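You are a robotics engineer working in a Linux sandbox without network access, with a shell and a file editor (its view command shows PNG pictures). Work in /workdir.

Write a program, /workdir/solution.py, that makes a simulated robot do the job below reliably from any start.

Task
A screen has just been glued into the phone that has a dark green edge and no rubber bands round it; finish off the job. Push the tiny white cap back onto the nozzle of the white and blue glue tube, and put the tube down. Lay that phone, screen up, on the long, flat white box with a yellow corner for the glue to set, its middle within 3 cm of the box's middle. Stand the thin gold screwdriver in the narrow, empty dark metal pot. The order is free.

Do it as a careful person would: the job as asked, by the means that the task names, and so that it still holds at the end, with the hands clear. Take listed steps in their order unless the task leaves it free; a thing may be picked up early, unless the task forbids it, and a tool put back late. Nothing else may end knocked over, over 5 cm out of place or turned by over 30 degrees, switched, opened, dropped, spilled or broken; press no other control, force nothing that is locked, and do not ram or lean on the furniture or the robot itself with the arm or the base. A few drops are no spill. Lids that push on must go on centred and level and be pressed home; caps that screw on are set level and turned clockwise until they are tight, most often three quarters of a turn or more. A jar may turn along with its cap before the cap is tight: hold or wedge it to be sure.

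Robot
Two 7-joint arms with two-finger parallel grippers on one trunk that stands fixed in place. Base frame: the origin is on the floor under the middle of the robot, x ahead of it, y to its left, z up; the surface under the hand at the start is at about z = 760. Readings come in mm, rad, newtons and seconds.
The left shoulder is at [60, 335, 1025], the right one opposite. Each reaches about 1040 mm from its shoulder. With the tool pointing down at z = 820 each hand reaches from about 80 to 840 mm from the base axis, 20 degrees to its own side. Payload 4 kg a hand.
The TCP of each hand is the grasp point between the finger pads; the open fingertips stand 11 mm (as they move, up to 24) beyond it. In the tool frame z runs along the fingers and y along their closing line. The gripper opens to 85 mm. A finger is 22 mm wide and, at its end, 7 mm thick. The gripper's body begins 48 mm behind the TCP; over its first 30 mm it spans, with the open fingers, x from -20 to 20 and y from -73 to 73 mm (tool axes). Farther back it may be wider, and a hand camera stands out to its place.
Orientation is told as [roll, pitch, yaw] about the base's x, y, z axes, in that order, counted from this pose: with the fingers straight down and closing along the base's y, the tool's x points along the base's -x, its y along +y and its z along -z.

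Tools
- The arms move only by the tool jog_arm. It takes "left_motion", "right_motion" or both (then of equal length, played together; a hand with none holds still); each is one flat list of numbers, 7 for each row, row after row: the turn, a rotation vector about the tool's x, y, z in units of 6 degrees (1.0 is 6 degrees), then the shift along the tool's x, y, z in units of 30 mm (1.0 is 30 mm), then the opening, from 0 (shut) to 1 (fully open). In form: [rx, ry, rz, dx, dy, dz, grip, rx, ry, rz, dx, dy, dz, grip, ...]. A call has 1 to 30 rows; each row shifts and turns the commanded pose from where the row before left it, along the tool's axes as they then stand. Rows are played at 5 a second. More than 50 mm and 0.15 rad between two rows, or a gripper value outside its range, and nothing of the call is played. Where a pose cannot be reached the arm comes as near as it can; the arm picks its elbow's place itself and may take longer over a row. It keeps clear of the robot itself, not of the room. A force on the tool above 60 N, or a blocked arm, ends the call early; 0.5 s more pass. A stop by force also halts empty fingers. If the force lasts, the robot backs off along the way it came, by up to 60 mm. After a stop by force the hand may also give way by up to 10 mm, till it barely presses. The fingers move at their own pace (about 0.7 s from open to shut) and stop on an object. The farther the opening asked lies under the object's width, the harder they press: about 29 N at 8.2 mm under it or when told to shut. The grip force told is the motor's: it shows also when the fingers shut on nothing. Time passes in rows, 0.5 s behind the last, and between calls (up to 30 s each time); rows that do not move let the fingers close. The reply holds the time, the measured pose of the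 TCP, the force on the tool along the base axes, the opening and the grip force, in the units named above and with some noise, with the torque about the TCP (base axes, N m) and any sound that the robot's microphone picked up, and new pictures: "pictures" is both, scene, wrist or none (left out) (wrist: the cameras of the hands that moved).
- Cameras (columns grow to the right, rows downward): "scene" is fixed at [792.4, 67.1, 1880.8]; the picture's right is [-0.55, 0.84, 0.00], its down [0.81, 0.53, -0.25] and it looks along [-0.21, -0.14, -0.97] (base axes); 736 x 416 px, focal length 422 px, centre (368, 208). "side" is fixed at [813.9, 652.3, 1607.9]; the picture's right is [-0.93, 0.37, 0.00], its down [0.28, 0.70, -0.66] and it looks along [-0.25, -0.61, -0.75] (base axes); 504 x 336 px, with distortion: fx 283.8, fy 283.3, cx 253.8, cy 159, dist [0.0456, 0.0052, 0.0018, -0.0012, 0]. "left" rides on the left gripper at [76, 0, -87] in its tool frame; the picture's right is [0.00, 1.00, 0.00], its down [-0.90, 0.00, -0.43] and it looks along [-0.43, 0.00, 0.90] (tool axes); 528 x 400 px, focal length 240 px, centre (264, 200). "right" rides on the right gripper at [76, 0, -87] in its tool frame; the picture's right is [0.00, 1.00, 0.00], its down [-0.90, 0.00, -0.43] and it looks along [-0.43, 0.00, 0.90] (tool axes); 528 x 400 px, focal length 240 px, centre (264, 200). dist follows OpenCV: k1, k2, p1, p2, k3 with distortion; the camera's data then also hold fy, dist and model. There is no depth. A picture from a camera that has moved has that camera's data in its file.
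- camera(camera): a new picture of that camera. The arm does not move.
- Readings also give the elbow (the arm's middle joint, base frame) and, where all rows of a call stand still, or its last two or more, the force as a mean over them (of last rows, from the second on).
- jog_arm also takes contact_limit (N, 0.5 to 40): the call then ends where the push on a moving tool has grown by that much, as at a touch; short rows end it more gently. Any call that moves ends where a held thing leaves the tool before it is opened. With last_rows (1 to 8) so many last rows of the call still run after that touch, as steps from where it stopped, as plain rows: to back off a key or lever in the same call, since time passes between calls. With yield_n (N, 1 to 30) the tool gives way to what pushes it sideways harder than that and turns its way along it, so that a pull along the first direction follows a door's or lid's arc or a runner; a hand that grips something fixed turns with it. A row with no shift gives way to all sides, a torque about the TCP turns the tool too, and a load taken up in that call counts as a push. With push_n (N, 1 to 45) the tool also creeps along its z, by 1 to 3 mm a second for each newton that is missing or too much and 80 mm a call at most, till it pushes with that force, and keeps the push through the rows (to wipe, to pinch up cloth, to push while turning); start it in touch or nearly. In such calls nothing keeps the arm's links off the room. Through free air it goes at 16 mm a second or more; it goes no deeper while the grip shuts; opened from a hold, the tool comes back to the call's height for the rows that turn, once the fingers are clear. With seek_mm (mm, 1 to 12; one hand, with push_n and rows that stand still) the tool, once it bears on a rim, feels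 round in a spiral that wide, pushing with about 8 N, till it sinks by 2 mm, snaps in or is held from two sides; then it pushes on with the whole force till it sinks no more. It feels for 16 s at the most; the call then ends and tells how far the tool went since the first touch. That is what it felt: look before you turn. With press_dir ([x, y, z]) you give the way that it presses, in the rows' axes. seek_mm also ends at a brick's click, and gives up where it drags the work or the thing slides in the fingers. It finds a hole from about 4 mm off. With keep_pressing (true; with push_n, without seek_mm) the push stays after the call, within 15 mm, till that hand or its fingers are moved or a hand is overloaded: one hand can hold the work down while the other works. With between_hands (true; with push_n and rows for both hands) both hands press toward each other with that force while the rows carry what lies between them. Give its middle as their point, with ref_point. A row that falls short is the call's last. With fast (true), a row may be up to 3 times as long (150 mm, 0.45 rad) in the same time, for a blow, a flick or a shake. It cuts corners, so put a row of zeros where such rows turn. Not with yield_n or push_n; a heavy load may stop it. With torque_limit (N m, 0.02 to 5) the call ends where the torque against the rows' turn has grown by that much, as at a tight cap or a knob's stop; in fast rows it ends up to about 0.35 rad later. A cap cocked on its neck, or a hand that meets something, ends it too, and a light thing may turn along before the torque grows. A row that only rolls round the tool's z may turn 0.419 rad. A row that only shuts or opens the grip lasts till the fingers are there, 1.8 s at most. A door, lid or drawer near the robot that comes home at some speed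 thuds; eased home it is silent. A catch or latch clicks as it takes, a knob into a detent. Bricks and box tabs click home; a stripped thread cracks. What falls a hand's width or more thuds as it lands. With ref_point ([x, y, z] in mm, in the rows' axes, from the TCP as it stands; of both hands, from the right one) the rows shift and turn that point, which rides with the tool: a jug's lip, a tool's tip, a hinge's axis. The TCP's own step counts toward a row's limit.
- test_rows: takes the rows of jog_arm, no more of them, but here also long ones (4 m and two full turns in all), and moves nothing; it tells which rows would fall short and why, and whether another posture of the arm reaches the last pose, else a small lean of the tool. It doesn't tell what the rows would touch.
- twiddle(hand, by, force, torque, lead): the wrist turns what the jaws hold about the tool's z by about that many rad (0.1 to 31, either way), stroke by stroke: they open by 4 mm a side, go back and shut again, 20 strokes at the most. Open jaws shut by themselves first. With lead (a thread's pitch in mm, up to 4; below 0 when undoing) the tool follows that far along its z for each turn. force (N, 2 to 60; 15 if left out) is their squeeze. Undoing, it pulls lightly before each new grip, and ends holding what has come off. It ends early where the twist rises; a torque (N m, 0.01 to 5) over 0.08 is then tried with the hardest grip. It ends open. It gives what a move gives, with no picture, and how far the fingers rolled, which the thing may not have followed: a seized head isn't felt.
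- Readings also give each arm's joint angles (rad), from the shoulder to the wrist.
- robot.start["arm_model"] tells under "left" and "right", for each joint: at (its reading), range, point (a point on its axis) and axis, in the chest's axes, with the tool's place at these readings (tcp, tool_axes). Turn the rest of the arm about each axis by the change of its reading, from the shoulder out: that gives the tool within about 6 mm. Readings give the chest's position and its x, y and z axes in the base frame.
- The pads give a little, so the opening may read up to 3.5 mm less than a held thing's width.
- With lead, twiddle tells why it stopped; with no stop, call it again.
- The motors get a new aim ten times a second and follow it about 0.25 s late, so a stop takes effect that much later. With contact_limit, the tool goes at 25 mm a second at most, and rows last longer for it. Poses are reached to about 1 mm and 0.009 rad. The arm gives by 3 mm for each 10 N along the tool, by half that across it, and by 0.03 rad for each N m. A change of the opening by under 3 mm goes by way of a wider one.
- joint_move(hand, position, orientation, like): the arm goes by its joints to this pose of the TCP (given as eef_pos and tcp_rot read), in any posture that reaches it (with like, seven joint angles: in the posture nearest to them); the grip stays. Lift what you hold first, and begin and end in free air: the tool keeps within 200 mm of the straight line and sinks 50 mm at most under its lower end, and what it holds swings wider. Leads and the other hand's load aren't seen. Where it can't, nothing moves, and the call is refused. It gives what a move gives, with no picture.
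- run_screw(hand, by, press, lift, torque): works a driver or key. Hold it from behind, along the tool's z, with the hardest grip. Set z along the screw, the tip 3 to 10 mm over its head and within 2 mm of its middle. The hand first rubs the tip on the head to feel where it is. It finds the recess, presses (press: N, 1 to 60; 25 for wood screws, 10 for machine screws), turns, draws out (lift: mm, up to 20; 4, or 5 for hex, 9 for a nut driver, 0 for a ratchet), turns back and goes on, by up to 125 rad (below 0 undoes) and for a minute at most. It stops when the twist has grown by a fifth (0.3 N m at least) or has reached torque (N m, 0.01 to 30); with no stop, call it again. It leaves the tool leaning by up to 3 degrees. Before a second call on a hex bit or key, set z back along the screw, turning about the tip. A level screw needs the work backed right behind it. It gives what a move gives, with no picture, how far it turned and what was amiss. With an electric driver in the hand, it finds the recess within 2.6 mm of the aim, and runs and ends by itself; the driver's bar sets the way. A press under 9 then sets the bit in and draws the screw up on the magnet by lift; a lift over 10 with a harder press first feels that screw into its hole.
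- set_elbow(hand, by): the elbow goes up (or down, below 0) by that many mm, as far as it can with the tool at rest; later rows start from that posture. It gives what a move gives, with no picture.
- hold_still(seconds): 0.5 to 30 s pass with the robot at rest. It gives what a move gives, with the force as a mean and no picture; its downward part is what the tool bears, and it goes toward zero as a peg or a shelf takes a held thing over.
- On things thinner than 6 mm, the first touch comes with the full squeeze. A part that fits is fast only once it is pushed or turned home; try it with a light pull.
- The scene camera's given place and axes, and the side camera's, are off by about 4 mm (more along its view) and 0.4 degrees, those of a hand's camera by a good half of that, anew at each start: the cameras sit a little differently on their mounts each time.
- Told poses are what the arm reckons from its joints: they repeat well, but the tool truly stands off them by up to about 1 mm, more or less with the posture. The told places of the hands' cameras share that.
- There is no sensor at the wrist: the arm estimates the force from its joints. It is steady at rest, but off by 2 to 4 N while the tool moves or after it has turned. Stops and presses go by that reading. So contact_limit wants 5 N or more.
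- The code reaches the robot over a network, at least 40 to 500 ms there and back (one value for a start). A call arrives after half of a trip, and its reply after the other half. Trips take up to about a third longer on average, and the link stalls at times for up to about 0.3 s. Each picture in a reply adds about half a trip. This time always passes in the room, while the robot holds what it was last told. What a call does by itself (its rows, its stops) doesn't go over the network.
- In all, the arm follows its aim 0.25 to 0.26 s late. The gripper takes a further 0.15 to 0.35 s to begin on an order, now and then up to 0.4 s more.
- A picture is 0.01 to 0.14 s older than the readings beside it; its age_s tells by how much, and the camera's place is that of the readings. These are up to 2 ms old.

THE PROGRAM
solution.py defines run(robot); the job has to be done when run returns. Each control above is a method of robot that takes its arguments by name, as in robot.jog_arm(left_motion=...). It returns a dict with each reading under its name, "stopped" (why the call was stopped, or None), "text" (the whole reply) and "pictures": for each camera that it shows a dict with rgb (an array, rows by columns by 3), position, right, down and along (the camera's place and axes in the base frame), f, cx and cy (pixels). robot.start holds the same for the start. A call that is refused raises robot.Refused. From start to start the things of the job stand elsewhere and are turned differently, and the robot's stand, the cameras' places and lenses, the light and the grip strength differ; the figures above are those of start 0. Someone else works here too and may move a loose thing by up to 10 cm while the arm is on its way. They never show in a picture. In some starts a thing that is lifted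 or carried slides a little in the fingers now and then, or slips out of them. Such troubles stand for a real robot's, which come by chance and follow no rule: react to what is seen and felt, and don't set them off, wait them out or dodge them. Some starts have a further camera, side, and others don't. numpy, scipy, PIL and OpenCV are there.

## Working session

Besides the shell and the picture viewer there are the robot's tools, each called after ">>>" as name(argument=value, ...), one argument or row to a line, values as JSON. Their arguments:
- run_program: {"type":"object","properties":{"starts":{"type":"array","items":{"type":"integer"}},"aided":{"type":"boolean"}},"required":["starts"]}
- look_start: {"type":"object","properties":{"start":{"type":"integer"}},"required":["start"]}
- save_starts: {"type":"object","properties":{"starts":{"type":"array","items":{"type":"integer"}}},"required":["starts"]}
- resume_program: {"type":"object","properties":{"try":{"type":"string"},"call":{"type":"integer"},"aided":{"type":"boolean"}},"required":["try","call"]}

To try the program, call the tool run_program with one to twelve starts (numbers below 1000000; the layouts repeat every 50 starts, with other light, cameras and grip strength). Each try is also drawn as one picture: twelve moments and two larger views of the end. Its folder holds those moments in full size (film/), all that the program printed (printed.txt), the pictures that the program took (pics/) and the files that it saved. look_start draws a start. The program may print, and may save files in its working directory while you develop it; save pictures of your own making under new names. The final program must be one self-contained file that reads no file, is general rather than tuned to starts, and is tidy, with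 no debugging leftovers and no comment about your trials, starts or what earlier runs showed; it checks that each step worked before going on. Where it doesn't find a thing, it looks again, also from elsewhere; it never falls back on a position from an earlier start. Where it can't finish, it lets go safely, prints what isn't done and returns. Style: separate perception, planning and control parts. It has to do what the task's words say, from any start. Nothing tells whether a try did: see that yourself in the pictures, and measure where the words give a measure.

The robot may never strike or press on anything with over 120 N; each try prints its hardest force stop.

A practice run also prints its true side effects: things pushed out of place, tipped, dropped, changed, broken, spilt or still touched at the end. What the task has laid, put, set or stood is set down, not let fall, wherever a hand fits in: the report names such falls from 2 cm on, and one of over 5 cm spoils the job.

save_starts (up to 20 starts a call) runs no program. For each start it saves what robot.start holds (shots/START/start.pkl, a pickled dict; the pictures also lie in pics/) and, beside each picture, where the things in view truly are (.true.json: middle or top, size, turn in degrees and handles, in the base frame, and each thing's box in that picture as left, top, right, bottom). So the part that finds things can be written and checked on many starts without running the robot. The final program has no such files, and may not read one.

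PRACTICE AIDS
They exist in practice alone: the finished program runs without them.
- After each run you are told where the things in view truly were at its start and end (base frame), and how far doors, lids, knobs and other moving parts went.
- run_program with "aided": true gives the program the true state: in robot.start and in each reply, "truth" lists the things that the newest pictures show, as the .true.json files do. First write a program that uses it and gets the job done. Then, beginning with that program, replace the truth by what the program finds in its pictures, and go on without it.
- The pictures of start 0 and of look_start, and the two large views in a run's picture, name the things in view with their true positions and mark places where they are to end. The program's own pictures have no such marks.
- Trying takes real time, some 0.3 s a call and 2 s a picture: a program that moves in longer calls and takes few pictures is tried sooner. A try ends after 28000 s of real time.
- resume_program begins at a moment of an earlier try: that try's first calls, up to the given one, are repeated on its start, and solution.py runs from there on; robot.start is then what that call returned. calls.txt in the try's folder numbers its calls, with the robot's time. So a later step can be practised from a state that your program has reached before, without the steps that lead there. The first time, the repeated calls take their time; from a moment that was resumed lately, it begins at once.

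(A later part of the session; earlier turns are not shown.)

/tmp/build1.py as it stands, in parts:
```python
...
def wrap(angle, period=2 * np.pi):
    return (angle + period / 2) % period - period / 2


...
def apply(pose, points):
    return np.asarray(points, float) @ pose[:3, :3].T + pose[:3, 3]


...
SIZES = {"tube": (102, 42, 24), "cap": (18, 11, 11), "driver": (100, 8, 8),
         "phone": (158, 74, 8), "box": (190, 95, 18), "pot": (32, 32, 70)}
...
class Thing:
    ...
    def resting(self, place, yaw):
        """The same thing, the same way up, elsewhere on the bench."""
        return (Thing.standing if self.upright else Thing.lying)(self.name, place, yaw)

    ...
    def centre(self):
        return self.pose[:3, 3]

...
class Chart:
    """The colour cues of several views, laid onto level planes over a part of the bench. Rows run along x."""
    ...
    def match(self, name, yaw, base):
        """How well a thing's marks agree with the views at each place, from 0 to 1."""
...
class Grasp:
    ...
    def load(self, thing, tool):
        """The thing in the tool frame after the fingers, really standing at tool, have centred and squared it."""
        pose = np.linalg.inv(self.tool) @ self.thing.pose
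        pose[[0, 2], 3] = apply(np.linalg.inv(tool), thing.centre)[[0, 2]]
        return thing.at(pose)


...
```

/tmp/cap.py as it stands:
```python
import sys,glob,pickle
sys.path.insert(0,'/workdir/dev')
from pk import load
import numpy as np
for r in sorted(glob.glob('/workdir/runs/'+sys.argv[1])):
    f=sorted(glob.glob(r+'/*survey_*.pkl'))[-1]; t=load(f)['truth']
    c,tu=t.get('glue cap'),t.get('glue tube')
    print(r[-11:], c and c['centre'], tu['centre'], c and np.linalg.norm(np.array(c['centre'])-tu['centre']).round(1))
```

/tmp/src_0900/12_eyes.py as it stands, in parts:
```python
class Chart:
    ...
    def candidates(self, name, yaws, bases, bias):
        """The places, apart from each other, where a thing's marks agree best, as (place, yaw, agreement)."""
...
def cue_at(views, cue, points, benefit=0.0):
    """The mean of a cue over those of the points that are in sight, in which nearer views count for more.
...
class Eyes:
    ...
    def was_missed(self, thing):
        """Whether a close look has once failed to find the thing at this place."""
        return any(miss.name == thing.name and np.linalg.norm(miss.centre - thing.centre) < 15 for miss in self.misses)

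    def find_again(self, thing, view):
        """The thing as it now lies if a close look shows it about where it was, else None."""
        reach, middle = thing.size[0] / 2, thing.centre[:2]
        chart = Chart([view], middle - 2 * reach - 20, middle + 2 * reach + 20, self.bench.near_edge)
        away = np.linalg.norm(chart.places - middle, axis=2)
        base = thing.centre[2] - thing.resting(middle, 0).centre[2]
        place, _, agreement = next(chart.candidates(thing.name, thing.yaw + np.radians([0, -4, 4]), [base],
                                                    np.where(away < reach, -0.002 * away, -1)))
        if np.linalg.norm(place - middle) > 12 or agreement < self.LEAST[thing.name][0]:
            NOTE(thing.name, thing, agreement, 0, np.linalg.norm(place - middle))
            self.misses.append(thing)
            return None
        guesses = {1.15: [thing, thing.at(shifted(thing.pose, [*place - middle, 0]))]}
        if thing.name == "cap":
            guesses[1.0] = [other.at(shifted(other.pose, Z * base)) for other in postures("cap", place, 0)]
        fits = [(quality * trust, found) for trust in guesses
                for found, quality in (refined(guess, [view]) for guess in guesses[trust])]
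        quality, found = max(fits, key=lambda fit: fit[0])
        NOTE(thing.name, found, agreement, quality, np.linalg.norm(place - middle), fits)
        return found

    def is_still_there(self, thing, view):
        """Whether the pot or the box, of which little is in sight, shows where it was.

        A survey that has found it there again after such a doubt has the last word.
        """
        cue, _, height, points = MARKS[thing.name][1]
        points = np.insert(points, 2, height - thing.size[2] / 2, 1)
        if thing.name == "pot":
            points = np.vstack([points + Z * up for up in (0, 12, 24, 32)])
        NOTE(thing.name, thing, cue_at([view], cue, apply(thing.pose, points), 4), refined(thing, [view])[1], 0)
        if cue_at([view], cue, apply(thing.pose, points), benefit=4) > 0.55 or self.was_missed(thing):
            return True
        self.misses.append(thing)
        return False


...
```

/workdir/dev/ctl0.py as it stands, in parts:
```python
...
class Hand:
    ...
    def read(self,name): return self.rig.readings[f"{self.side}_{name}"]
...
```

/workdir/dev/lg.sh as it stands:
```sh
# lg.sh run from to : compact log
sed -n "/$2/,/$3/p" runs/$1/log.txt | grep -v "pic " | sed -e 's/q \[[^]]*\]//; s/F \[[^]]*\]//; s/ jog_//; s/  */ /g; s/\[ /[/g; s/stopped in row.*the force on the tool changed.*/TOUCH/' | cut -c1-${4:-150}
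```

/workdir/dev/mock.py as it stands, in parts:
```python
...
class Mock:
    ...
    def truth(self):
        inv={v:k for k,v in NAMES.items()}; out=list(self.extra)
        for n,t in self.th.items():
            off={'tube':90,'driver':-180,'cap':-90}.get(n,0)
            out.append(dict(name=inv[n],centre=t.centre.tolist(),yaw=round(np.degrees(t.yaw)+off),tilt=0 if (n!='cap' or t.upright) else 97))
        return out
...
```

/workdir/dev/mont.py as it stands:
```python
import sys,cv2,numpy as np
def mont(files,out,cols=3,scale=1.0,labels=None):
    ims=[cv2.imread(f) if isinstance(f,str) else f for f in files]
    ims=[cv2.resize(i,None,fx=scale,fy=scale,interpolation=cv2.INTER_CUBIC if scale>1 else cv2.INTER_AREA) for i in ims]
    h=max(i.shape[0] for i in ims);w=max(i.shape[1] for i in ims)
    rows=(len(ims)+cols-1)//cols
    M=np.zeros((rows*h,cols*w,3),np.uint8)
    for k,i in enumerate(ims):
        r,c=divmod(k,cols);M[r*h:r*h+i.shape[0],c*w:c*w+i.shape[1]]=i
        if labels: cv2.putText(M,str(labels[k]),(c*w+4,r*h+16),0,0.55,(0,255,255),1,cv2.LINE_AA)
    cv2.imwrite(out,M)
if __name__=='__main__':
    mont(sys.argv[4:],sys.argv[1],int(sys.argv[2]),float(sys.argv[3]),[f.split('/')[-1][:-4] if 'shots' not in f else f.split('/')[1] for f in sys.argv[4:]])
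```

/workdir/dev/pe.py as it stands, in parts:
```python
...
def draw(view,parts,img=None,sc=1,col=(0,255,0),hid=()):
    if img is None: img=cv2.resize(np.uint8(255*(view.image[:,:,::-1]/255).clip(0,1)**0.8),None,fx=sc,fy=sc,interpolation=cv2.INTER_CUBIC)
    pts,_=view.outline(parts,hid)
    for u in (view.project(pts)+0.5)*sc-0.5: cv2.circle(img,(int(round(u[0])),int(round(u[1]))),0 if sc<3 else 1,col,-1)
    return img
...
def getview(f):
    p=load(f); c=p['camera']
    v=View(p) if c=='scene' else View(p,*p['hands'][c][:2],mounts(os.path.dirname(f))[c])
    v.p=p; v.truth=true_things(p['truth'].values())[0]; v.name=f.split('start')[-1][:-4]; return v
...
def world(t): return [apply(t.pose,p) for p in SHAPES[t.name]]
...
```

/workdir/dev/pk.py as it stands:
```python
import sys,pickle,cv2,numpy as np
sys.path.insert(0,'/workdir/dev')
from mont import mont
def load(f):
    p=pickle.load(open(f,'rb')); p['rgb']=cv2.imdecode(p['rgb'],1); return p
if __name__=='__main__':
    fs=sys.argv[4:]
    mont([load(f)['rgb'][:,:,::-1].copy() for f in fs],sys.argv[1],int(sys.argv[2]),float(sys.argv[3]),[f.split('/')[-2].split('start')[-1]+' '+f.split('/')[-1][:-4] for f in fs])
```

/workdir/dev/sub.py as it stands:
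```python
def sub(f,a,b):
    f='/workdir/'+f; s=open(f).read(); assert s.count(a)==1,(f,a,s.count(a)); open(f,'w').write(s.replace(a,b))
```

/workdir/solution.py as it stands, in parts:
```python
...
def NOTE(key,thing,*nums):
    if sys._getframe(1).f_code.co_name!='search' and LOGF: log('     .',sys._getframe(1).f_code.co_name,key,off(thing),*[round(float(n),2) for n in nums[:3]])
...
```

>>> run_program(
  starts=[80,81,82,83,84,52,100,101,103,104,105,107],
  aided=true,
)

```text
start 80: the program ran to its end; ended at 331 s after 146 calls; force stops 0; side effects: none; picture: runs/030_start80/film.png
truly, at the start (base frame, mm): glue tube middle [750.0, -61.0, 768.0], turned -90.0 degrees; green phone middle [799.0, 72.0, 764.0], turned -90.0 degrees; screen box middle [873.0, 367.0, 769.0], turned 117.0 degrees; pentalobe screwdriver middle [672.0, 168.0, 764.0], turned 112.0 degrees; steel pot middle [771.0, -273.0, 795.0], turned -107.0 degrees
truly, at the end (base frame, mm): glue tube middle [749.0, -61.0, 768.0], turned -92.0 degrees; green phone middle [873.0, 366.0, 782.0], turned -45.0 degrees; screen box middle [873.0, 367.0, 769.0], turned 117.0 degrees; pentalobe screwdriver middle [773.0, -276.0, 812.0], turned -48.0 degrees; steel pot middle [771.0, -273.0, 795.0], turned -107.0 degrees; watch display middle [720.0, -280.0, 764.0], turned -90.0 degrees; board brush middle [750.0, -500.0, 766.0], turned 0.0 degrees
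truly, parts that move: solder sucker plunger slides from 0 (shut) to 24 (open) mm: -0 at the start, -0 to -0 on the way, -0 at the end
Trying again: the fingers did not get down behind the phone.
The job is done.

start 81: the program ran to its end; ended at 326 s after 142 calls; force stops 0; side effects: none; picture: runs/030_start81/film.png
truly, at the start (base frame, mm): glue tube middle [700.0, -111.0, 768.0], turned -90.0 degrees; green phone middle [829.0, 99.0, 764.0], turned -90.0 degrees; screen box middle [712.0, 315.0, 769.0], turned -160.0 degrees; pentalobe screwdriver middle [600.0, -202.0, 764.0], turned 36.0 degrees; steel pot middle [670.0, -272.0, 795.0], turned 92.0 degrees; glue cap middle [680.0, -200.0, 769.0], turned -90.0 degrees; watch display middle [670.0, -330.0, 764.0], turned -90.0 degrees
truly, at the end (base frame, mm): glue tube middle [700.0, -109.0, 768.0], turned -93.0 degrees; green phone middle [712.0, 315.0, 782.0], turned 20.0 degrees; screen box middle [712.0, 315.0, 769.0], turned -160.0 degrees; pentalobe screwdriver middle [675.0, -275.0, 813.0], turned -33.0 degrees; steel pot middle [670.0, -272.0, 795.0], turned 92.0 degrees; watch display middle [670.0, -330.0, 764.0], turned -90.0 degrees; board brush middle [700.0, -549.0, 766.0], turned 0.0 degrees; glue cap middle [641.0, -105.0, 774.0], turned -116.0 degrees
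truly, parts that move: solder sucker plunger slides from 0 (shut) to 24 (open) mm: -0 at the start, -0 to -0 on the way, -0 at the end; booster volt dial turns from 0 (shut) to 270 (open) degrees: 0 at the start, 0 to 0 on the way, 0 at the end
The job is done.

start 82: the program ran to its end; ended at 303 s after 148 calls; force stops 0; side effects: none; picture: runs/030_start82/film.png
truly, at the start (base frame, mm): glue tube middle [700.0, -61.0, 768.0], turned -90.0 degrees; green phone middle [671.0, 134.0, 764.0], turned -90.0 degrees; screen box middle [771.0, 496.0, 769.0], turned -109.0 degrees; pentalobe screwdriver middle [806.0, 83.0, 764.0], turned 143.0 degrees; steel pot middle [731.0, -190.0, 795.0], turned -153.0 degrees; glue cap middle [680.0, -150.0, 769.0], turned -90.0 degrees; watch display middle [670.0, -280.0, 764.0], turned -90.0 degrees
truly, at the end (base frame, mm): glue tube middle [699.0, -61.0, 768.0], turned -91.0 degrees; green phone middle [769.0, 493.0, 782.0], turned -109.0 degrees; screen box middle [771.0, 496.0, 769.0], turned -109.0 degrees; pentalobe screwdriver middle [730.0, -184.0, 814.0], turned -89.0 degrees; steel pot middle [731.0, -190.0, 795.0], turned -153.0 degrees; board brush middle [700.0, -500.0, 766.0], turned 0.0 degrees; watch display middle [670.0, -280.0, 764.0], turned -90.0 degrees
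truly, parts that move: solder sucker plunger slides from 0 (shut) to 24 (open) mm: -0 at the start, -0 to -0 on the way, -0 at the end
Trying again: the phone is not in the fingers.
Trying again: the phone is not in the fingers.
The job is done.

start 83: the program ran to its end; ended at 306 s after 143 calls; force stops 0; side effects: none; picture: runs/030_start83/film.png
truly, at the start (base frame, mm): glue tube middle [700.0, -61.0, 768.0], turned -90.0 degrees; green phone middle [794.0, 128.0, 764.0], turned -90.0 degrees; screen box middle [642.0, 366.0, 769.0], turned 44.0 degrees; pentalobe screwdriver middle [807.0, 6.0, 764.0], turned 1.0 degrees; steel pot middle [591.0, -232.0, 795.0], turned 140.0 degrees
truly, at the end (base frame, mm): glue tube middle [701.0, -60.0, 768.0], turned -91.0 degrees; green phone middle [641.0, 366.0, 782.0], turned 44.0 degrees; screen box middle [642.0, 366.0, 769.0], turned 44.0 degrees; pentalobe screwdriver middle [592.0, -235.0, 812.0], turned -47.0 degrees; steel pot middle [591.0, -232.0, 795.0], turned 140.0 degrees; board brush middle [700.0, -500.0, 766.0], turned 0.0 degrees; watch display middle [670.0, -280.0, 764.0], turned -90.0 degrees; connector board middle [753.0, -610.0, 766.0], turned -6.0 degrees; camera parts box middle [750.0, -625.0, 772.0], turned -10.0 degrees; camera module middle [747.0, -641.0, 767.0], turned -14.0 degrees
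truly, parts that move: solder sucker plunger slides from 0 (shut) to 24 (open) mm: -0 at the start, -0 to -0 on the way, -0 at the end; parts box lid turns from 0 (shut) to 110 (open) degrees: -0 at the start, -0 to -0 on the way, -0 at the end
The job is done.

start 84: the program ran to its end; ended at 571 s after 237 calls; force stops 0; side effects: none; picture: runs/030_start84/film.png
truly, at the start (base frame, mm): glue tube middle [749.0, -111.0, 768.0], turned -90.0 degrees; green phone middle [697.0, 79.0, 764.0], turned -90.0 degrees; screen box middle [755.0, 274.0, 769.0], turned -36.0 degrees; pentalobe screwdriver middle [838.0, -195.0, 764.0], turned -25.0 degrees; steel pot middle [879.0, -429.0, 795.0], turned 172.0 degrees; watch display middle [720.0, -330.0, 764.0], turned -90.0 degrees
truly, at the end (base frame, mm): glue tube middle [750.0, -109.0, 768.0], turned -92.0 degrees; green phone middle [754.0, 274.0, 782.0], turned -36.0 degrees; screen box middle [755.0, 274.0, 769.0], turned -36.0 degrees; pentalobe screwdriver middle [838.0, -195.0, 764.0], turned -25.0 degrees; steel pot middle [879.0, -429.0, 795.0], turned 172.0 degrees; watch display middle [720.0, -330.0, 764.0], turned -90.0 degrees; board brush middle [750.0, -550.0, 766.0], turned 0.0 degrees
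truly, parts that move: solder sucker plunger slides from 0 (shut) to 24 (open) mm: -0 at the start, -0 to -0 on the way, -0 at the end; booster volt dial turns from 0 (shut) to 270 (open) degrees: 0 at the start, 0 to 0 on the way, 0 at the end
Trying again: the driver is not where it was.
Trying again: the driver is not where it was.
Trying again: the driver is not where it was.
Trying again: the driver is not where it was.
Trying again: the driver is not where it was.
Trying again: the driver is not where it was.
Trying again: the driver is not where it was.
Trying again: the driver is not where it was.
Not done: the screwdriver is not in the pot.

start 52: the program ran to its end; ended at 287 s after 130 calls; force stops 0; side effects: none; picture: runs/030_start52/film.png
truly, at the start (base frame, mm): glue tube middle [749.0, -111.0, 768.0], turned -90.0 degrees; green phone middle [840.0, 163.0, 764.0], turned -90.0 degrees; screen box middle [807.0, 435.0, 769.0], turned -162.0 degrees; pentalobe screwdriver middle [700.0, 19.0, 764.0], turned -93.0 degrees; steel pot middle [810.0, -349.0, 795.0], turned 70.0 degrees; glue cap middle [730.0, -200.0, 769.0], turned -90.0 degrees
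truly, at the end (base frame, mm): glue tube middle [750.0, -111.0, 768.0], turned -91.0 degrees; green phone middle [806.0, 437.0, 782.0], turned 18.0 degrees; screen box middle [807.0, 435.0, 769.0], turned -162.0 degrees; pentalobe screwdriver middle [811.0, -343.0, 814.0], turned 92.0 degrees; steel pot middle [810.0, -349.0, 795.0], turned 70.0 degrees; watch display middle [720.0, -330.0, 764.0], turned -90.0 degrees; board brush middle [750.0, -550.0, 766.0], turned 0.0 degrees
truly, parts that move: solder sucker plunger slides from 0 (shut) to 24 (open) mm: -0 at the start, -0 to -0 on the way, -0 at the end; booster volt dial turns from 0 (shut) to 270 (open) degrees: 0 at the start, 0 to 0 on the way, 0 at the end
The job is done.

start 100: the program ran to its end; ended at 268 s after 116 calls; force stops 0; side effects: none; picture: runs/030_start100/film.png
truly, at the start (base frame, mm): glue tube middle [650.0, -61.0, 768.0], turned -90.0 degrees; green phone middle [713.0, 58.0, 764.0], turned -90.0 degrees; screen box middle [724.0, 353.0, 769.0], turned -76.0 degrees; pentalobe screwdriver middle [593.0, 131.0, 764.0], turned 122.0 degrees; steel pot middle [708.0, -428.0, 795.0], turned -37.0 degrees; watch display middle [620.0, -280.0, 764.0], turned -90.0 degrees; glue cap middle [630.0, -150.0, 769.0], turned -90.0 degrees; board brush middle [650.0, -500.0, 766.0], turned 0.0 degrees
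truly, at the end (base frame, mm): glue tube middle [633.0, -60.0, 768.0], turned -91.0 degrees; green phone middle [726.0, 353.0, 782.0], turned -76.0 degrees; screen box middle [724.0, 353.0, 769.0], turned -76.0 degrees; pentalobe screwdriver middle [706.0, -424.0, 814.0], turned 146.0 degrees; steel pot middle [708.0, -428.0, 795.0], turned -37.0 degrees; board brush middle [650.0, -500.0, 766.0], turned 0.0 degrees; watch display middle [620.0, -280.0, 764.0], turned -90.0 degrees; connector board middle [703.0, -610.0, 766.0], turned -6.0 degrees; camera parts box middle [700.0, -625.0, 772.0], turned -10.0 degrees; camera module middle [697.0, -641.0, 767.0], turned -14.0 degrees
truly, parts that move: solder sucker plunger slides from 0 (shut) to 24 (open) mm: -0 at the start, -0 to -0 on the way, -0 at the end
The job is done.

start 101: the program ran to its end; ended at 356 s after 142 calls; force stops 0; side effects: none; picture: runs/030_start101/film.png
truly, at the start (base frame, mm): glue tube middle [649.0, -111.0, 768.0], turned -90.0 degrees; green phone middle [783.0, 79.0, 764.0], turned -90.0 degrees; screen box middle [764.0, 365.0, 769.0], turned -89.0 degrees; pentalobe screwdriver middle [753.0, -79.0, 764.0], turned 110.0 degrees; steel pot middle [554.0, -259.0, 795.0], turned -94.0 degrees; watch display middle [620.0, -330.0, 764.0], turned -90.0 degrees; glue cap middle [630.0, -200.0, 769.0], turned -90.0 degrees
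truly, at the end (base frame, mm): glue tube middle [652.0, -109.0, 768.0], turned -93.0 degrees; green phone middle [764.0, 365.0, 782.0], turned -88.0 degrees; screen box middle [764.0, 365.0, 769.0], turned -89.0 degrees; pentalobe screwdriver middle [554.0, -261.0, 814.0], turned -107.0 degrees; steel pot middle [554.0, -259.0, 795.0], turned -94.0 degrees; watch display middle [620.0, -330.0, 764.0], turned -90.0 degrees; board brush middle [650.0, -550.0, 766.0], turned 0.0 degrees; connector board middle [703.0, -660.0, 766.0], turned -6.0 degrees; glue cap middle [592.0, -104.0, 774.0], turned -95.0 degrees; camera parts box middle [700.0, -675.0, 772.0], turned -10.0 degrees; camera module middle [697.0, -691.0, 767.0], turned -14.0 degrees
truly, parts that move: solder sucker plunger slides from 0 (shut) to 24 (open) mm: -0 at the start, -0 to -0 on the way, -0 at the end; booster volt dial turns from 0 (shut) to 270 (open) degrees: 0 at the start, 0 to 0 on the way, 0 at the end
Trying again: the phone is not in the fingers.
The job is done.

start 103: the program ran to its end; ended at 213 s after 104 calls; force stops 0; side effects: none; picture: runs/030_start103/film.png
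truly, at the start (base frame, mm): glue tube middle [700.0, -111.0, 768.0], turned -90.0 degrees; green phone middle [626.0, 188.0, 764.0], turned -90.0 degrees; screen box middle [809.0, 254.0, 769.0], turned 31.0 degrees; pentalobe screwdriver middle [600.0, -85.0, 764.0], turned -98.0 degrees; steel pot middle [670.0, -391.0, 795.0], turned 163.0 degrees; glue cap middle [680.0, -200.0, 769.0], turned -90.0 degrees; watch display middle [670.0, -330.0, 764.0], turned -90.0 degrees
truly, at the end (base frame, mm): glue tube middle [700.0, -111.0, 768.0], turned -91.0 degrees; green phone middle [810.0, 254.0, 782.0], turned 31.0 degrees; screen box middle [809.0, 254.0, 769.0], turned 31.0 degrees; pentalobe screwdriver middle [669.0, -394.0, 814.0], turned 69.0 degrees; steel pot middle [670.0, -391.0, 795.0], turned 163.0 degrees; watch display middle [670.0, -330.0, 764.0], turned -90.0 degrees; board brush middle [700.0, -549.0, 766.0], turned 0.0 degrees
truly, parts that move: solder sucker plunger slides from 0 (shut) to 24 (open) mm: -0 at the start, -0 to -0 on the way, -0 at the end; booster volt dial turns from 0 (shut) to 270 (open) degrees: 0 at the start, 0 to 0 on the way, 0 at the end
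The job is done.

start 104: the program ran to its end; ended at 223 s after 102 calls; force stops 0; side effects: none; picture: runs/030_start104/film.png
truly, at the start (base frame, mm): glue tube middle [700.0, -111.0, 768.0], turned -90.0 degrees; green phone middle [757.0, 85.0, 764.0], turned -90.0 degrees; screen box middle [737.0, 371.0, 769.0], turned 10.0 degrees; pentalobe screwdriver middle [579.0, 56.0, 764.0], turned 85.0 degrees; steel pot middle [611.0, -145.0, 795.0], turned -152.0 degrees; glue cap middle [680.0, -200.0, 769.0], turned -90.0 degrees
truly, at the end (base frame, mm): glue tube middle [705.0, -107.0, 768.0], turned -102.0 degrees; green phone middle [738.0, 371.0, 782.0], turned 11.0 degrees; screen box middle [737.0, 371.0, 769.0], turned 10.0 degrees; pentalobe screwdriver middle [612.0, -143.0, 814.0], turned 55.0 degrees; steel pot middle [611.0, -145.0, 795.0], turned -152.0 degrees; watch display middle [670.0, -330.0, 764.0], turned -90.0 degrees; board brush middle [700.0, -549.0, 766.0], turned 0.0 degrees
truly, parts that move: booster volt dial turns from 0 (shut) to 270 (open) degrees: 0 at the start, 0 to 0 on the way, 0 at the end; solder sucker plunger slides from 0 (shut) to 24 (open) mm: -0 at the start, -0 to -0 on the way, -0 at the end
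The job is done.

start 105: the program ran to its end; ended at 307 s after 143 calls; force stops 0; side effects: none; picture: runs/030_start105/film.png
truly, at the start (base frame, mm): glue tube middle [699.0, -111.0, 768.0], turned -90.0 degrees; green phone middle [837.0, -45.0, 764.0], turned -90.0 degrees; screen box middle [828.0, 134.0, 769.0], turned 25.0 degrees; pentalobe screwdriver middle [743.0, -194.0, 764.0], turned -56.0 degrees; steel pot middle [822.0, -320.0, 795.0], turned -125.0 degrees; glue cap middle [680.0, -200.0, 769.0], turned -90.0 degrees; watch display middle [670.0, -330.0, 764.0], turned -90.0 degrees
truly, at the end (base frame, mm): glue tube middle [700.0, -93.0, 768.0], turned -92.0 degrees; green phone middle [829.0, 133.0, 782.0], turned 25.0 degrees; screen box middle [828.0, 134.0, 769.0], turned 25.0 degrees; pentalobe screwdriver middle [823.0, -320.0, 814.0], turned 100.0 degrees; steel pot middle [822.0, -320.0, 795.0], turned -125.0 degrees; watch display middle [670.0, -330.0, 764.0], turned -90.0 degrees; board brush middle [700.0, -550.0, 766.0], turned 0.0 degrees
truly, parts that move: solder sucker plunger slides from 0 (shut) to 24 (open) mm: -0 at the start, -0 to -0 on the way, -0 at the end; booster volt dial turns from 0 (shut) to 270 (open) degrees: 0 at the start, 0 to 0 on the way, 0 at the end
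The job is done.

start 107: the program ran to its end; ended at 259 s after 121 calls; force stops 0; side effects: none; picture: runs/030_start107/film.png
truly, at the start (base frame, mm): glue tube middle [650.0, -111.0, 768.0], turned -90.0 degrees; green phone middle [756.0, -12.0, 764.0], turned -90.0 degrees; screen box middle [768.0, 263.0, 769.0], turned -89.0 degrees; pentalobe screwdriver middle [753.0, -213.0, 764.0], turned 35.0 degrees; steel pot middle [557.0, -209.0, 795.0], turned 104.0 degrees; glue cap middle [630.0, -200.0, 769.0], turned -90.0 degrees; watch display middle [620.0, -330.0, 764.0], turned -90.0 degrees
truly, at the end (base frame, mm): glue tube middle [650.0, -110.0, 768.0], turned -91.0 degrees; green phone middle [769.0, 266.0, 782.0], turned -83.0 degrees; screen box middle [768.0, 263.0, 769.0], turned -89.0 degrees; pentalobe screwdriver middle [557.0, -209.0, 814.0], turned -175.0 degrees; steel pot middle [557.0, -209.0, 795.0], turned 103.0 degrees; watch display middle [620.0, -330.0, 764.0], turned -90.0 degrees; board brush middle [650.0, -549.0, 766.0], turned 0.0 degrees; glue cap middle [590.0, -109.0, 774.0], turned -94.0 degrees; camera parts box middle [700.0, -675.0, 772.0], turned -10.0 degrees; booster volt dial middle [564.0, 789.0, 778.0], turned to 0.0 degrees (shut 0.0, open 270.0)
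truly, parts that move: solder sucker plunger slides from 0 (shut) to 24 (open) mm: -0 at the start, -0 to -0 on the way, -0 at the end; booster volt dial turns from 0 (shut) to 270 (open) degrees: 0 at the start, 0 to 0 on the way, 0 at the end
The job is done.
```

```bash
cd /workdir; grep -n "driver" runs/030_start84/log.txt | grep -v "pic" | cut -c1-160 | head -30; ls runs/030_start84 | grep checkdriver; python3 /tmp/cap.py '030*'
```

```text
25:   = driver [ 843. -195.  764.] err [ 5.1 -0.3  0. ] yaw 154/155 tilt 0/0
73:PICK driver left lean 50
76:     . find_again driver [ 842. -197.  764.] err [ 4.3 -1.7  0. ] yaw 155/155 tilt 0/0 0.79 0.29 8.25
79:     . find_again driver [ 842. -197.  764.] err [ 4.3 -1.7  0. ] yaw 155/155 tilt 0/0 0.75 0.0 22.36
80:RECOVER the driver is not where it was
105:   = driver [ 843. -195.  764.] err [4.8 0.1 0. ] yaw 155/155 tilt 0/0
107:PICK driver left lean 50
111:     . find_again driver [ 842. -197.  764.] err [ 3.8 -1.6  0. ] yaw 154/155 tilt 0/0 0.81 0.35 6.32
115:     . find_again driver [ 842. -197.  764.] err [ 3.8 -1.6  0. ] yaw 154/155 tilt 0/0 0.75 0.0 24.17
116:RECOVER the driver is not where it was
142:   = driver [ 843. -195.  764.] err [ 4.9 -0.4  0. ] yaw 155/155 tilt 0/0
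144:PICK driver left lean 50
147:     . find_again driver [ 843. -198.  764.] err [ 4.7 -2.7  0. ] yaw 154/155 tilt 0/0 0.79 0.33 6.32
150:     . find_again driver [ 843. -198.  764.] err [ 4.7 -2.7  0. ] yaw 154/155 tilt 0/0 0.76 0.0 22.36
151:RECOVER the driver is not where it was
176:   = driver [ 839. -193.  764.] err [0.8 1.9 0. ] yaw 155/155 tilt 0/0
197:PICK driver left lean 50
201:     . find_again driver [ 838. -195.  764.] err [0.5 0.3 0. ] yaw 155/155 tilt 0/0 0.76 0.26 4.0
204:     . find_again driver [ 838. -195.  764.] err [0.5 0.3 0. ] yaw 155/155 tilt 0/0 0.76 0.0 24.17
205:RECOVER the driver is not where it was
230:   = driver [ 841. -194.  764.] err [2.9 0.6 0. ] yaw 154/155 tilt 0/0
232:PICK driver left lean 50
235:     . find_again driver [ 841. -196.  764.] err [ 2.6 -1.5  0. ] yaw 154/155 tilt 0/0 0.8 0.31 6.32
238:     . find_again driver [ 841. -196.  764.] err [ 2.6 -1.5  0. ] yaw 154/155 tilt 0/0 0.75 0.0 22.36
239:RECOVER the driver is not where it was
264:   = driver [ 843. -195.  764.] err [4.6 0.5 0. ] yaw 155/155 tilt 0/0
266:PICK driver left lean 50
270:     . find_again driver [ 842. -197.  764.] err [ 3.6 -2.1  0. ] yaw 154/155 tilt 0/0 0.78 0.31 8.25
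273:     . find_again driver [ 842. -197.  764.] err [ 3.6 -2.1  0. ] yaw 154/155 tilt 0/0 0.77 0.0 22.36
274:RECOVER the driver is not where it was
013_checkdriver_left.pkl
014_checkdriver_left.pkl
021_checkdriver_left.pkl
022_checkdriver_left.pkl
029_checkdriver_left.pkl
030_checkdriver_left.pkl
040_checkdriver_left.pkl
041_checkdriver_left.pkl
048_checkdriver_left.pkl
049_checkdriver_left.pkl
056_checkdriver_left.pkl
057_checkdriver_left.pkl
064_checkdriver_left.pkl
065_checkdriver_left.pkl
072_checkdriver_left.pkl
073_checkdriver_left.pkl
30_start100 [573.0, -60.0, 774.0] [633.0, -60.0, 768.0] 60.3
30_start101 [592.0, -104.0, 774.0] [652.0, -109.0, 768.0] 60.5
30_start103 [640.0, -110.0, 774.0] [700.0, -111.0, 768.0] 60.3
30_start104 [646.0, -93.0, 774.0] [705.0, -107.0, 768.0] 60.9
30_start105 [640.0, -91.0, 774.0] [700.0, -93.0, 768.0] 60.3
30_start107 [590.0, -109.0, 774.0] [650.0, -110.0, 768.0] 60.3
030_start52 [690.0, -110.0, 774.0] [750.0, -111.0, 768.0] 60.3
030_start80 [689.0, -60.0, 774.0] [749.0, -61.0, 768.0] 60.3
030_start81 [641.0, -105.0, 774.0] [700.0, -109.0, 768.0] 59.4
030_start82 [639.0, -60.0, 774.0] [699.0, -61.0, 768.0] 60.3
030_start83 [641.0, -60.0, 774.0] [701.0, -60.0, 768.0] 60.3
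030_start84 [691.0, -108.0, 774.0] [750.0, -109.0, 768.0] 59.3
```

```bash
cd /workdir; cat > /tmp/t12.py <<'E'
exec(open('dev/pe.py').read())
fs=sorted(glob.glob('runs/030_start84/*checkdriver*.pkl'))[:2]
ims=[]
for f in fs:
    v=getview(f); t=v.truth['driver']
    ims.append(draw(v,world(t),sc=1))
    ims.append(cv2.resize(np.uint8(255*np.dstack([v.cues['steel'],v.cues['metal'],v.cues['brass']])*v.open[...,None]),None,fx=1,fy=1))
cv2.imwrite('/tmp/a.png',np.vstack([np.hstack(ims[:2]),np.hstack(ims[2:4])]))
E
python3 /tmp/t12.py
```

```text
(no output)
```

View /tmp/a.png

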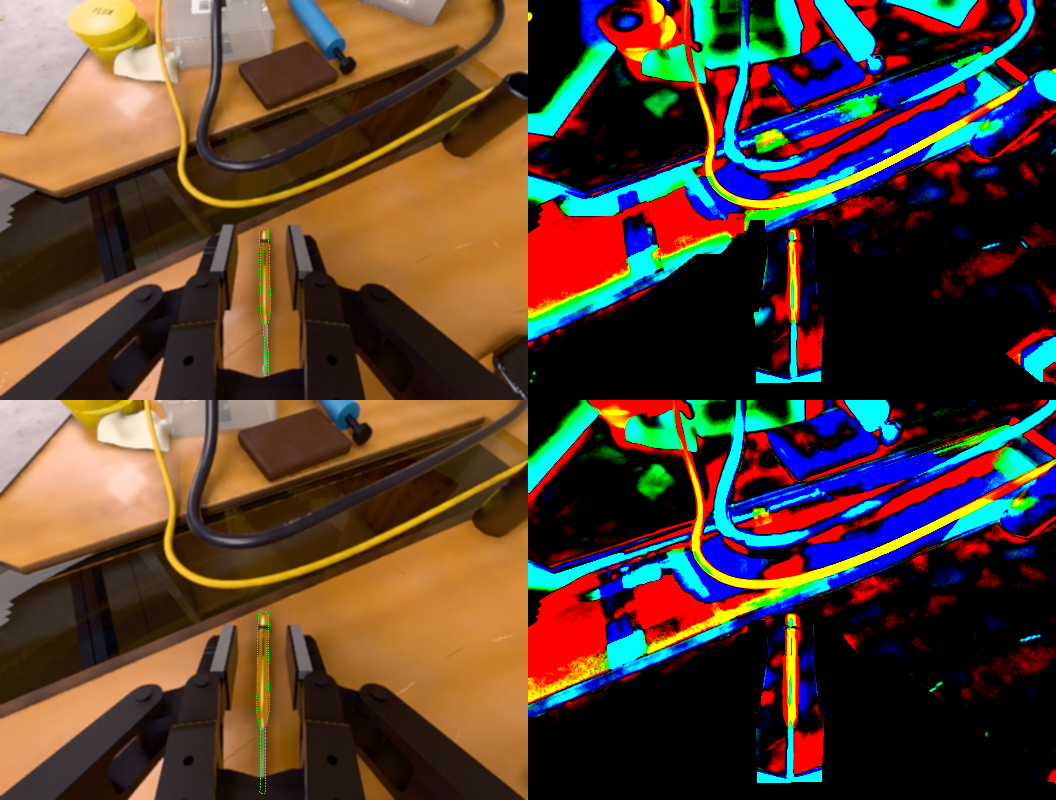

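```bash
cd /workdir; cat > /tmp/t13.py <<'E'
exec(open('dev/pe.py').read())
part,n=int(sys.argv[1]),2
fs=sorted(glob.glob('runs/02[5-8]*/*_check*.pkl')+glob.glob('runs/030*/*_check*.pkl'))[part::n]
out=[]
for f in fs:
    v=getview(f); name=f.split('check')[1].split('_')[0]
    if name not in v.p['bench'] or name not in v.truth: continue
    thing=Thing(name,v.p['bench'][name],SIZES[name]); tr=v.truth[name]
    reach,middle=thing.size[0]/2,thing.centre[:2]
    chart=Chart([v],middle-2*reach-20,middle+2*reach+20,v.p['near_edge'])
    away=np.linalg.norm(chart.places-middle,axis=2)
    base=thing.centre[2]-thing.resting(middle,0).centre[2]
    sc=np.max([chart.match(name,y,base) for y in thing.yaw+np.radians([0,-4,4])],0)*(chart.on_wood&(chart.inset>6))-0.002*away
    loc=np.where(away<=min(12,reach),sc,-1); al=np.where(away<reach,sc,-1)
    k=np.unravel_index(loc.argmax(),loc.shape)
    out.append((name,v.name,np.linalg.norm(tr.centre[:2]-middle),abs(np.degrees(wrap(tr.yaw-thing.yaw,np.pi))),loc.max(),al.max(),away[k],np.linalg.norm(chart.places[k]-tr.centre[:2])))
pickle.dump(out,open(f'/tmp/t13_{part}.pkl','wb'))
E
export OMP_NUM_THREADS=1 OPENBLAS_NUM_THREADS=1; time (python3 /tmp/t13.py 0 & python3 /tmp/t13.py 1; wait); python3 - <<'E'
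import pickle,numpy as np
o=pickle.load(open('/tmp/t13_0.pkl','rb'))+pickle.load(open('/tmp/t13_1.pkl','rb'))
for n in ('tube','cap','driver','phone'):
    t=[r for r in o if r[0]==n and r[2]<10]; m=[r for r in o if r[0]==n and r[2]>=10]
    print(n,len(t),'local min',np.sort([r[4] for r in t])[:5].round(2),'ratio min',np.sort([r[4]/r[5] for r in t])[:12].round(2),'place err max',np.sort([r[7] for r in t])[-12:].round(0))
    print('   moved',[(r[1][:6],round(r[2]),round(r[3]),round(r[4],2),round(r[5],2)) for r in m])
E
```

```text
Traceback (most recent call last):
  File "/tmp/t13.py", line 6, in <module>
    v=getview(f); name=f.split('check')[1].split('_')[0]
  File "<string>", line 29, in getview
  File "<string>", line 25, in mounts
EOFError: No data left in file

real	0m25.210s
user	0m32.045s
sys	0m1.038s
Traceback (most recent call last):
  File "<stdin>", line 2, in <module>
FileNotFoundError: [Errno 2] No such file or directory: '/tmp/t13_1.pkl'
```

```bash
cd /workdir; export OMP_NUM_THREADS=1 OPENBLAS_NUM_THREADS=1; python3 /tmp/t13.py 1; cat > /tmp/t13r.py <<'E'
import pickle,numpy as np
o=pickle.load(open('/tmp/t13_0.pkl','rb'))+pickle.load(open('/tmp/t13_1.pkl','rb'))
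for n in ('tube','cap','driver','phone'):
    t=[r for r in o if r[0]==n and r[2]<10]; m=[r for r in o if r[0]==n and r[2]>=10]
    print(n,len(t),'local min',np.sort([r[4] for r in t])[:5].round(2),'ratio min',np.sort([r[4]/r[5] for r in t])[:12].round(2),'place err max',np.sort([r[7] for r in t])[-12:].round(0))
    print('   moved',[(r[1][:6],round(r[2]),round(r[3]),round(float(r[4]),2),round(float(r[5]),2)) for r in m])
E
python3 /tmp/t13r.py
```

```text
tube 160 local min [0.77 0.81 0.82 0.82 0.83] ratio min [1. 1. 1. 1. 1. 1. 1. 1. 1. 1. 1. 1.] place err max [5. 5. 5. 5. 5. 5. 5. 5. 5. 5. 5. 5.]
   moved []
cap 126 local min [0.95 0.95 0.97 0.97 0.97] ratio min [1. 1. 1. 1. 1. 1. 1. 1. 1. 1. 1. 1.] place err max [2. 2. 2. 2. 2. 2. 2. 3. 3. 3. 4. 4.]
   moved []
driver 184 local min [0.59 0.62 0.62 0.63 0.65] ratio min [0.94 0.94 0.94 0.94 0.95 0.95 0.96 0.97 1.   1.   1.   1.  ] place err max [4. 4. 4. 4. 4. 5. 5. 5. 6. 6. 7. 7.]
   moved []
phone 148 local min [0.71 0.74 0.75 0.75 0.75] ratio min [1. 1. 1. 1. 1. 1. 1. 1. 1. 1. 1. 1.] place err max [5. 6. 6. 6. 6. 6. 6. 6. 7. 8. 9. 9.]
   moved [('32/020', 91, 3, 0.24, 0.4), ('53/026', 500, 55, 0.0, 0.0), ('53/057', 437, 73, 0.0, 0.0), ('59/021', 76, 0, 0.42, 0.75), ('61/022', 91, 0, 0.0, 0.27), ('53/019', 496, 48, 0.0, 0.0), ('53/041', 386, 82, 0.0, 0.0), ('56/019', 85, 3, 0.42, 0.58), ('76/033', 66, 1, 0.13, 0.78)]
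```

```bash
cd /workdir; python3 - <<'E'
exec(open('dev/sub.py').read())
f='src/12_eyes.py'
sub(f,'''    def find_again(self, thing, view):''','''    def is_gone(self, thing):
        """Whether to believe a close look that does not show the thing.

        A survey that has found it there again after such a doubt has the last word.
        """
        first_doubt = not self.was_missed(thing)
        self.misses.append(thing)
        return first_doubt

    def find_again(self, thing, view):''')
sub(f,'''        place, _, agreement = next(chart.candidates(thing.name, thing.yaw + np.radians([0, -4, 4]), [base],
                                                    np.where(away < reach, -0.002 * away, -1)))
''','''        bias = np.where(away < reach, -0.002 * away - 0.12 * (away > 12), -1)
        place, _, agreement = next(chart.candidates(thing.name, thing.yaw + np.radians([0, -4, 4]), [base], bias))
''')
sub(f,'''            self.misses.append(thing)
            return None
''','''            return None if self.is_gone(thing) else thing
''')
sub(f,'''        """Whether the pot or the box, of which little is in sight, shows where it was.

        A survey that has found it there again after such a doubt has the last word.
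        """
''','''        """Whether the pot or the box, of which little is in sight, shows where it was."""
''')
sub(f,'''        if cue_at([view], cue, apply(thing.pose, points), benefit=4) > 0.55 or self.was_missed(thing):
            return True
        self.misses.append(thing)
        return False
''','''        return cue_at([view], cue, apply(thing.pose, points), benefit=4) > 0.55 or not self.is_gone(thing)
''')
E
sh dev/lg.sh 030_start80 ^LAY_PHONE '^$' 170 | grep -v "gap 8[45].[0-9] g0.[0-9] *$" | head -50
```

```text
LAY_PHONE 
DRAW_NEAR 
 167 l [676.5 -54.5 901.2] gap 0.0 g27.3 
 170 l [715.5 79.2 899.1] gap 0.0 g27.0 
 174 l [848. 126.3 813.1] gap 0.0 g27.1 
 176 l [848.2 126.4 794.8] gap 0.0 g26.9 TOUCH
RECOVER the fingers did not get down behind the phone
 180 l [439.8 429.9 998.7] gap 0.0 g27.2 
SURVEY 
 . phone_beyond beyond [881. 120. 764.] err [-3. -1. 0.] yaw 92/-87 tilt 0/0 0.54
 . cap_is_on on [747. -61. 768.] err [-1.8 0. 0. ] yaw 178/178 tilt 6/84 0.99 0.03
 = edge 617.0 capped True potted True missing [] clutter 3 mount {'left': [1.8, -3.2, -2.2], 'right': [-1.2, 1.0, -0.4]}
 = box [875. 367. 769.] err [1.6 -0.3 0. ] yaw 118/117 tilt 0/0
 = phone [881. 120. 764.] err [-3.2 -0.6 0. ] yaw 93/-87 tilt 0/0
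 = tube [747. -61. 768.] err [-1.8 0. 0. ] yaw 178/178 tilt 6/84
 = pot [771. -275. 795.] err [-0.4 -1.9 0. ] yaw -0/-107 tilt 0/0
LAY_PHONE 
DRAW_NEAR 
 224 l [925. 179. 813.] gap 0.0 g21.4 
 226 l [925.4 177.8 788. ] gap 0.0 g20.9 
 230 l [859.4 175. 790.3] gap 0.0 g21.4 
 232 hold_still
 233 l [862.8 175.2 788.6] gap 0.0 g20.4 
 235 l [862.3 174.7 787.7] gap 0.0 g21.3 
 237 l [861.2 173.9 846.9] gap 0.0 g21.1 
 242 l [438.8 429. 998.3] gap 0.0 g20.9 
SURVEY 
 . cap_is_on on [748. -61. 768.] err [-1.4 -0.1 0. ] yaw 178/178 tilt 6/84 1.0 0.1
 = edge 617.0 capped True potted True missing [] clutter 4 mount {'left': [1.8, -3.2, -2.2], 'right': [-1.2, 1.0, -0.4]}
 = box [873. 367. 769.] err [0.3 -0.2 0. ] yaw 117/117 tilt 0/0
 = phone [859. 105. 764.] err [-1.5 -0.8 0. ] yaw 123/-57 tilt 0/0
 = tube [748. -61. 768.] err [-1.4 -0.1 0. ] yaw 178/178 tilt 6/84
 = pot [769. -274. 795.] err [-1.6 -1.5 0. ] yaw -0/-107 tilt 0/0
PICK phone left lean 40
 . find_again phone [861. 108. 764.] err [0.6 1.6 0. ] yaw 123/-57 tilt 0/0 0.88 0.44 2.0
 . find_again phone [861. 107. 764.] err [0.9 1.3 0. ] yaw 123/-57 tilt 0/0 0.88 0.42 2.83
 291 l [859.6 108.9 779. ] gap 74.0 g35.7 
 293 l [859.5 109.1 813.3] gap 74.0 g35.5 [phone [0. 1. -1.] y-57.0 t0]
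 296 l [870.9 369. 825. ] gap 74.0 g35.6 [phone [0. 1. 0.] y-45.0 t0]
 . find_held phone [873. 367. 809.] err [0.6 0.5 -0.8] yaw 135/-45 tilt 1/0 0.37
 . is_still_there box [873. 367. 769.] err [0.3 -0.2 0. ] yaw 117/117 tilt 0/0 1.0 0.34 0.0
 298 l [872.3 368.2 797.7] gap 74.0 g35.7 [phone [1. 0. -0.] y-45.0 t1]
SURVEY 
 . cap_is_on on [747. -60. 768.] err [-1.8 0.6 0. ] yaw 178/178 tilt 6/84 0.89 0.01
 = edge 617.0 capped True potted True missing [] clutter 3 mount {'left': [1.8, -3.2, -2.2], 'right': [-1.2, 1.0, -0.4]}
 = box [877. 367. 769.] err [4.3 0.5 0. ] yaw 117/117 tilt 0/0
 = phone [873. 365. 782.] err [-0.3 -1.4 0. ] yaw 135/-45 tilt 0/0
 = tube [747. -60. 768.] err [-1.8 0.6 0. ] yaw 178/178 tilt 6/84
 = pot [770. -275. 795.] err [-0.5 -2.3 0. ] yaw -0/-107 tilt 0/0
```

```bash
cd /workdir; cat > dev/final.sh <<'E'
cat src/*.py | grep -v '^\s*NOTE(' > solution.py
E
sh dev/final.sh; python3 -c "
import solution" && grep -c NOTE solution.py; python3 -m pyflakes solution.py 2>&1 | head; awk 'length>120' solution.py | wc -l; wc -l solution.py; cp -r src /tmp/src_1140
```

```text
0
python3.13: No module named pyflakes
14
1753 solution.py
```

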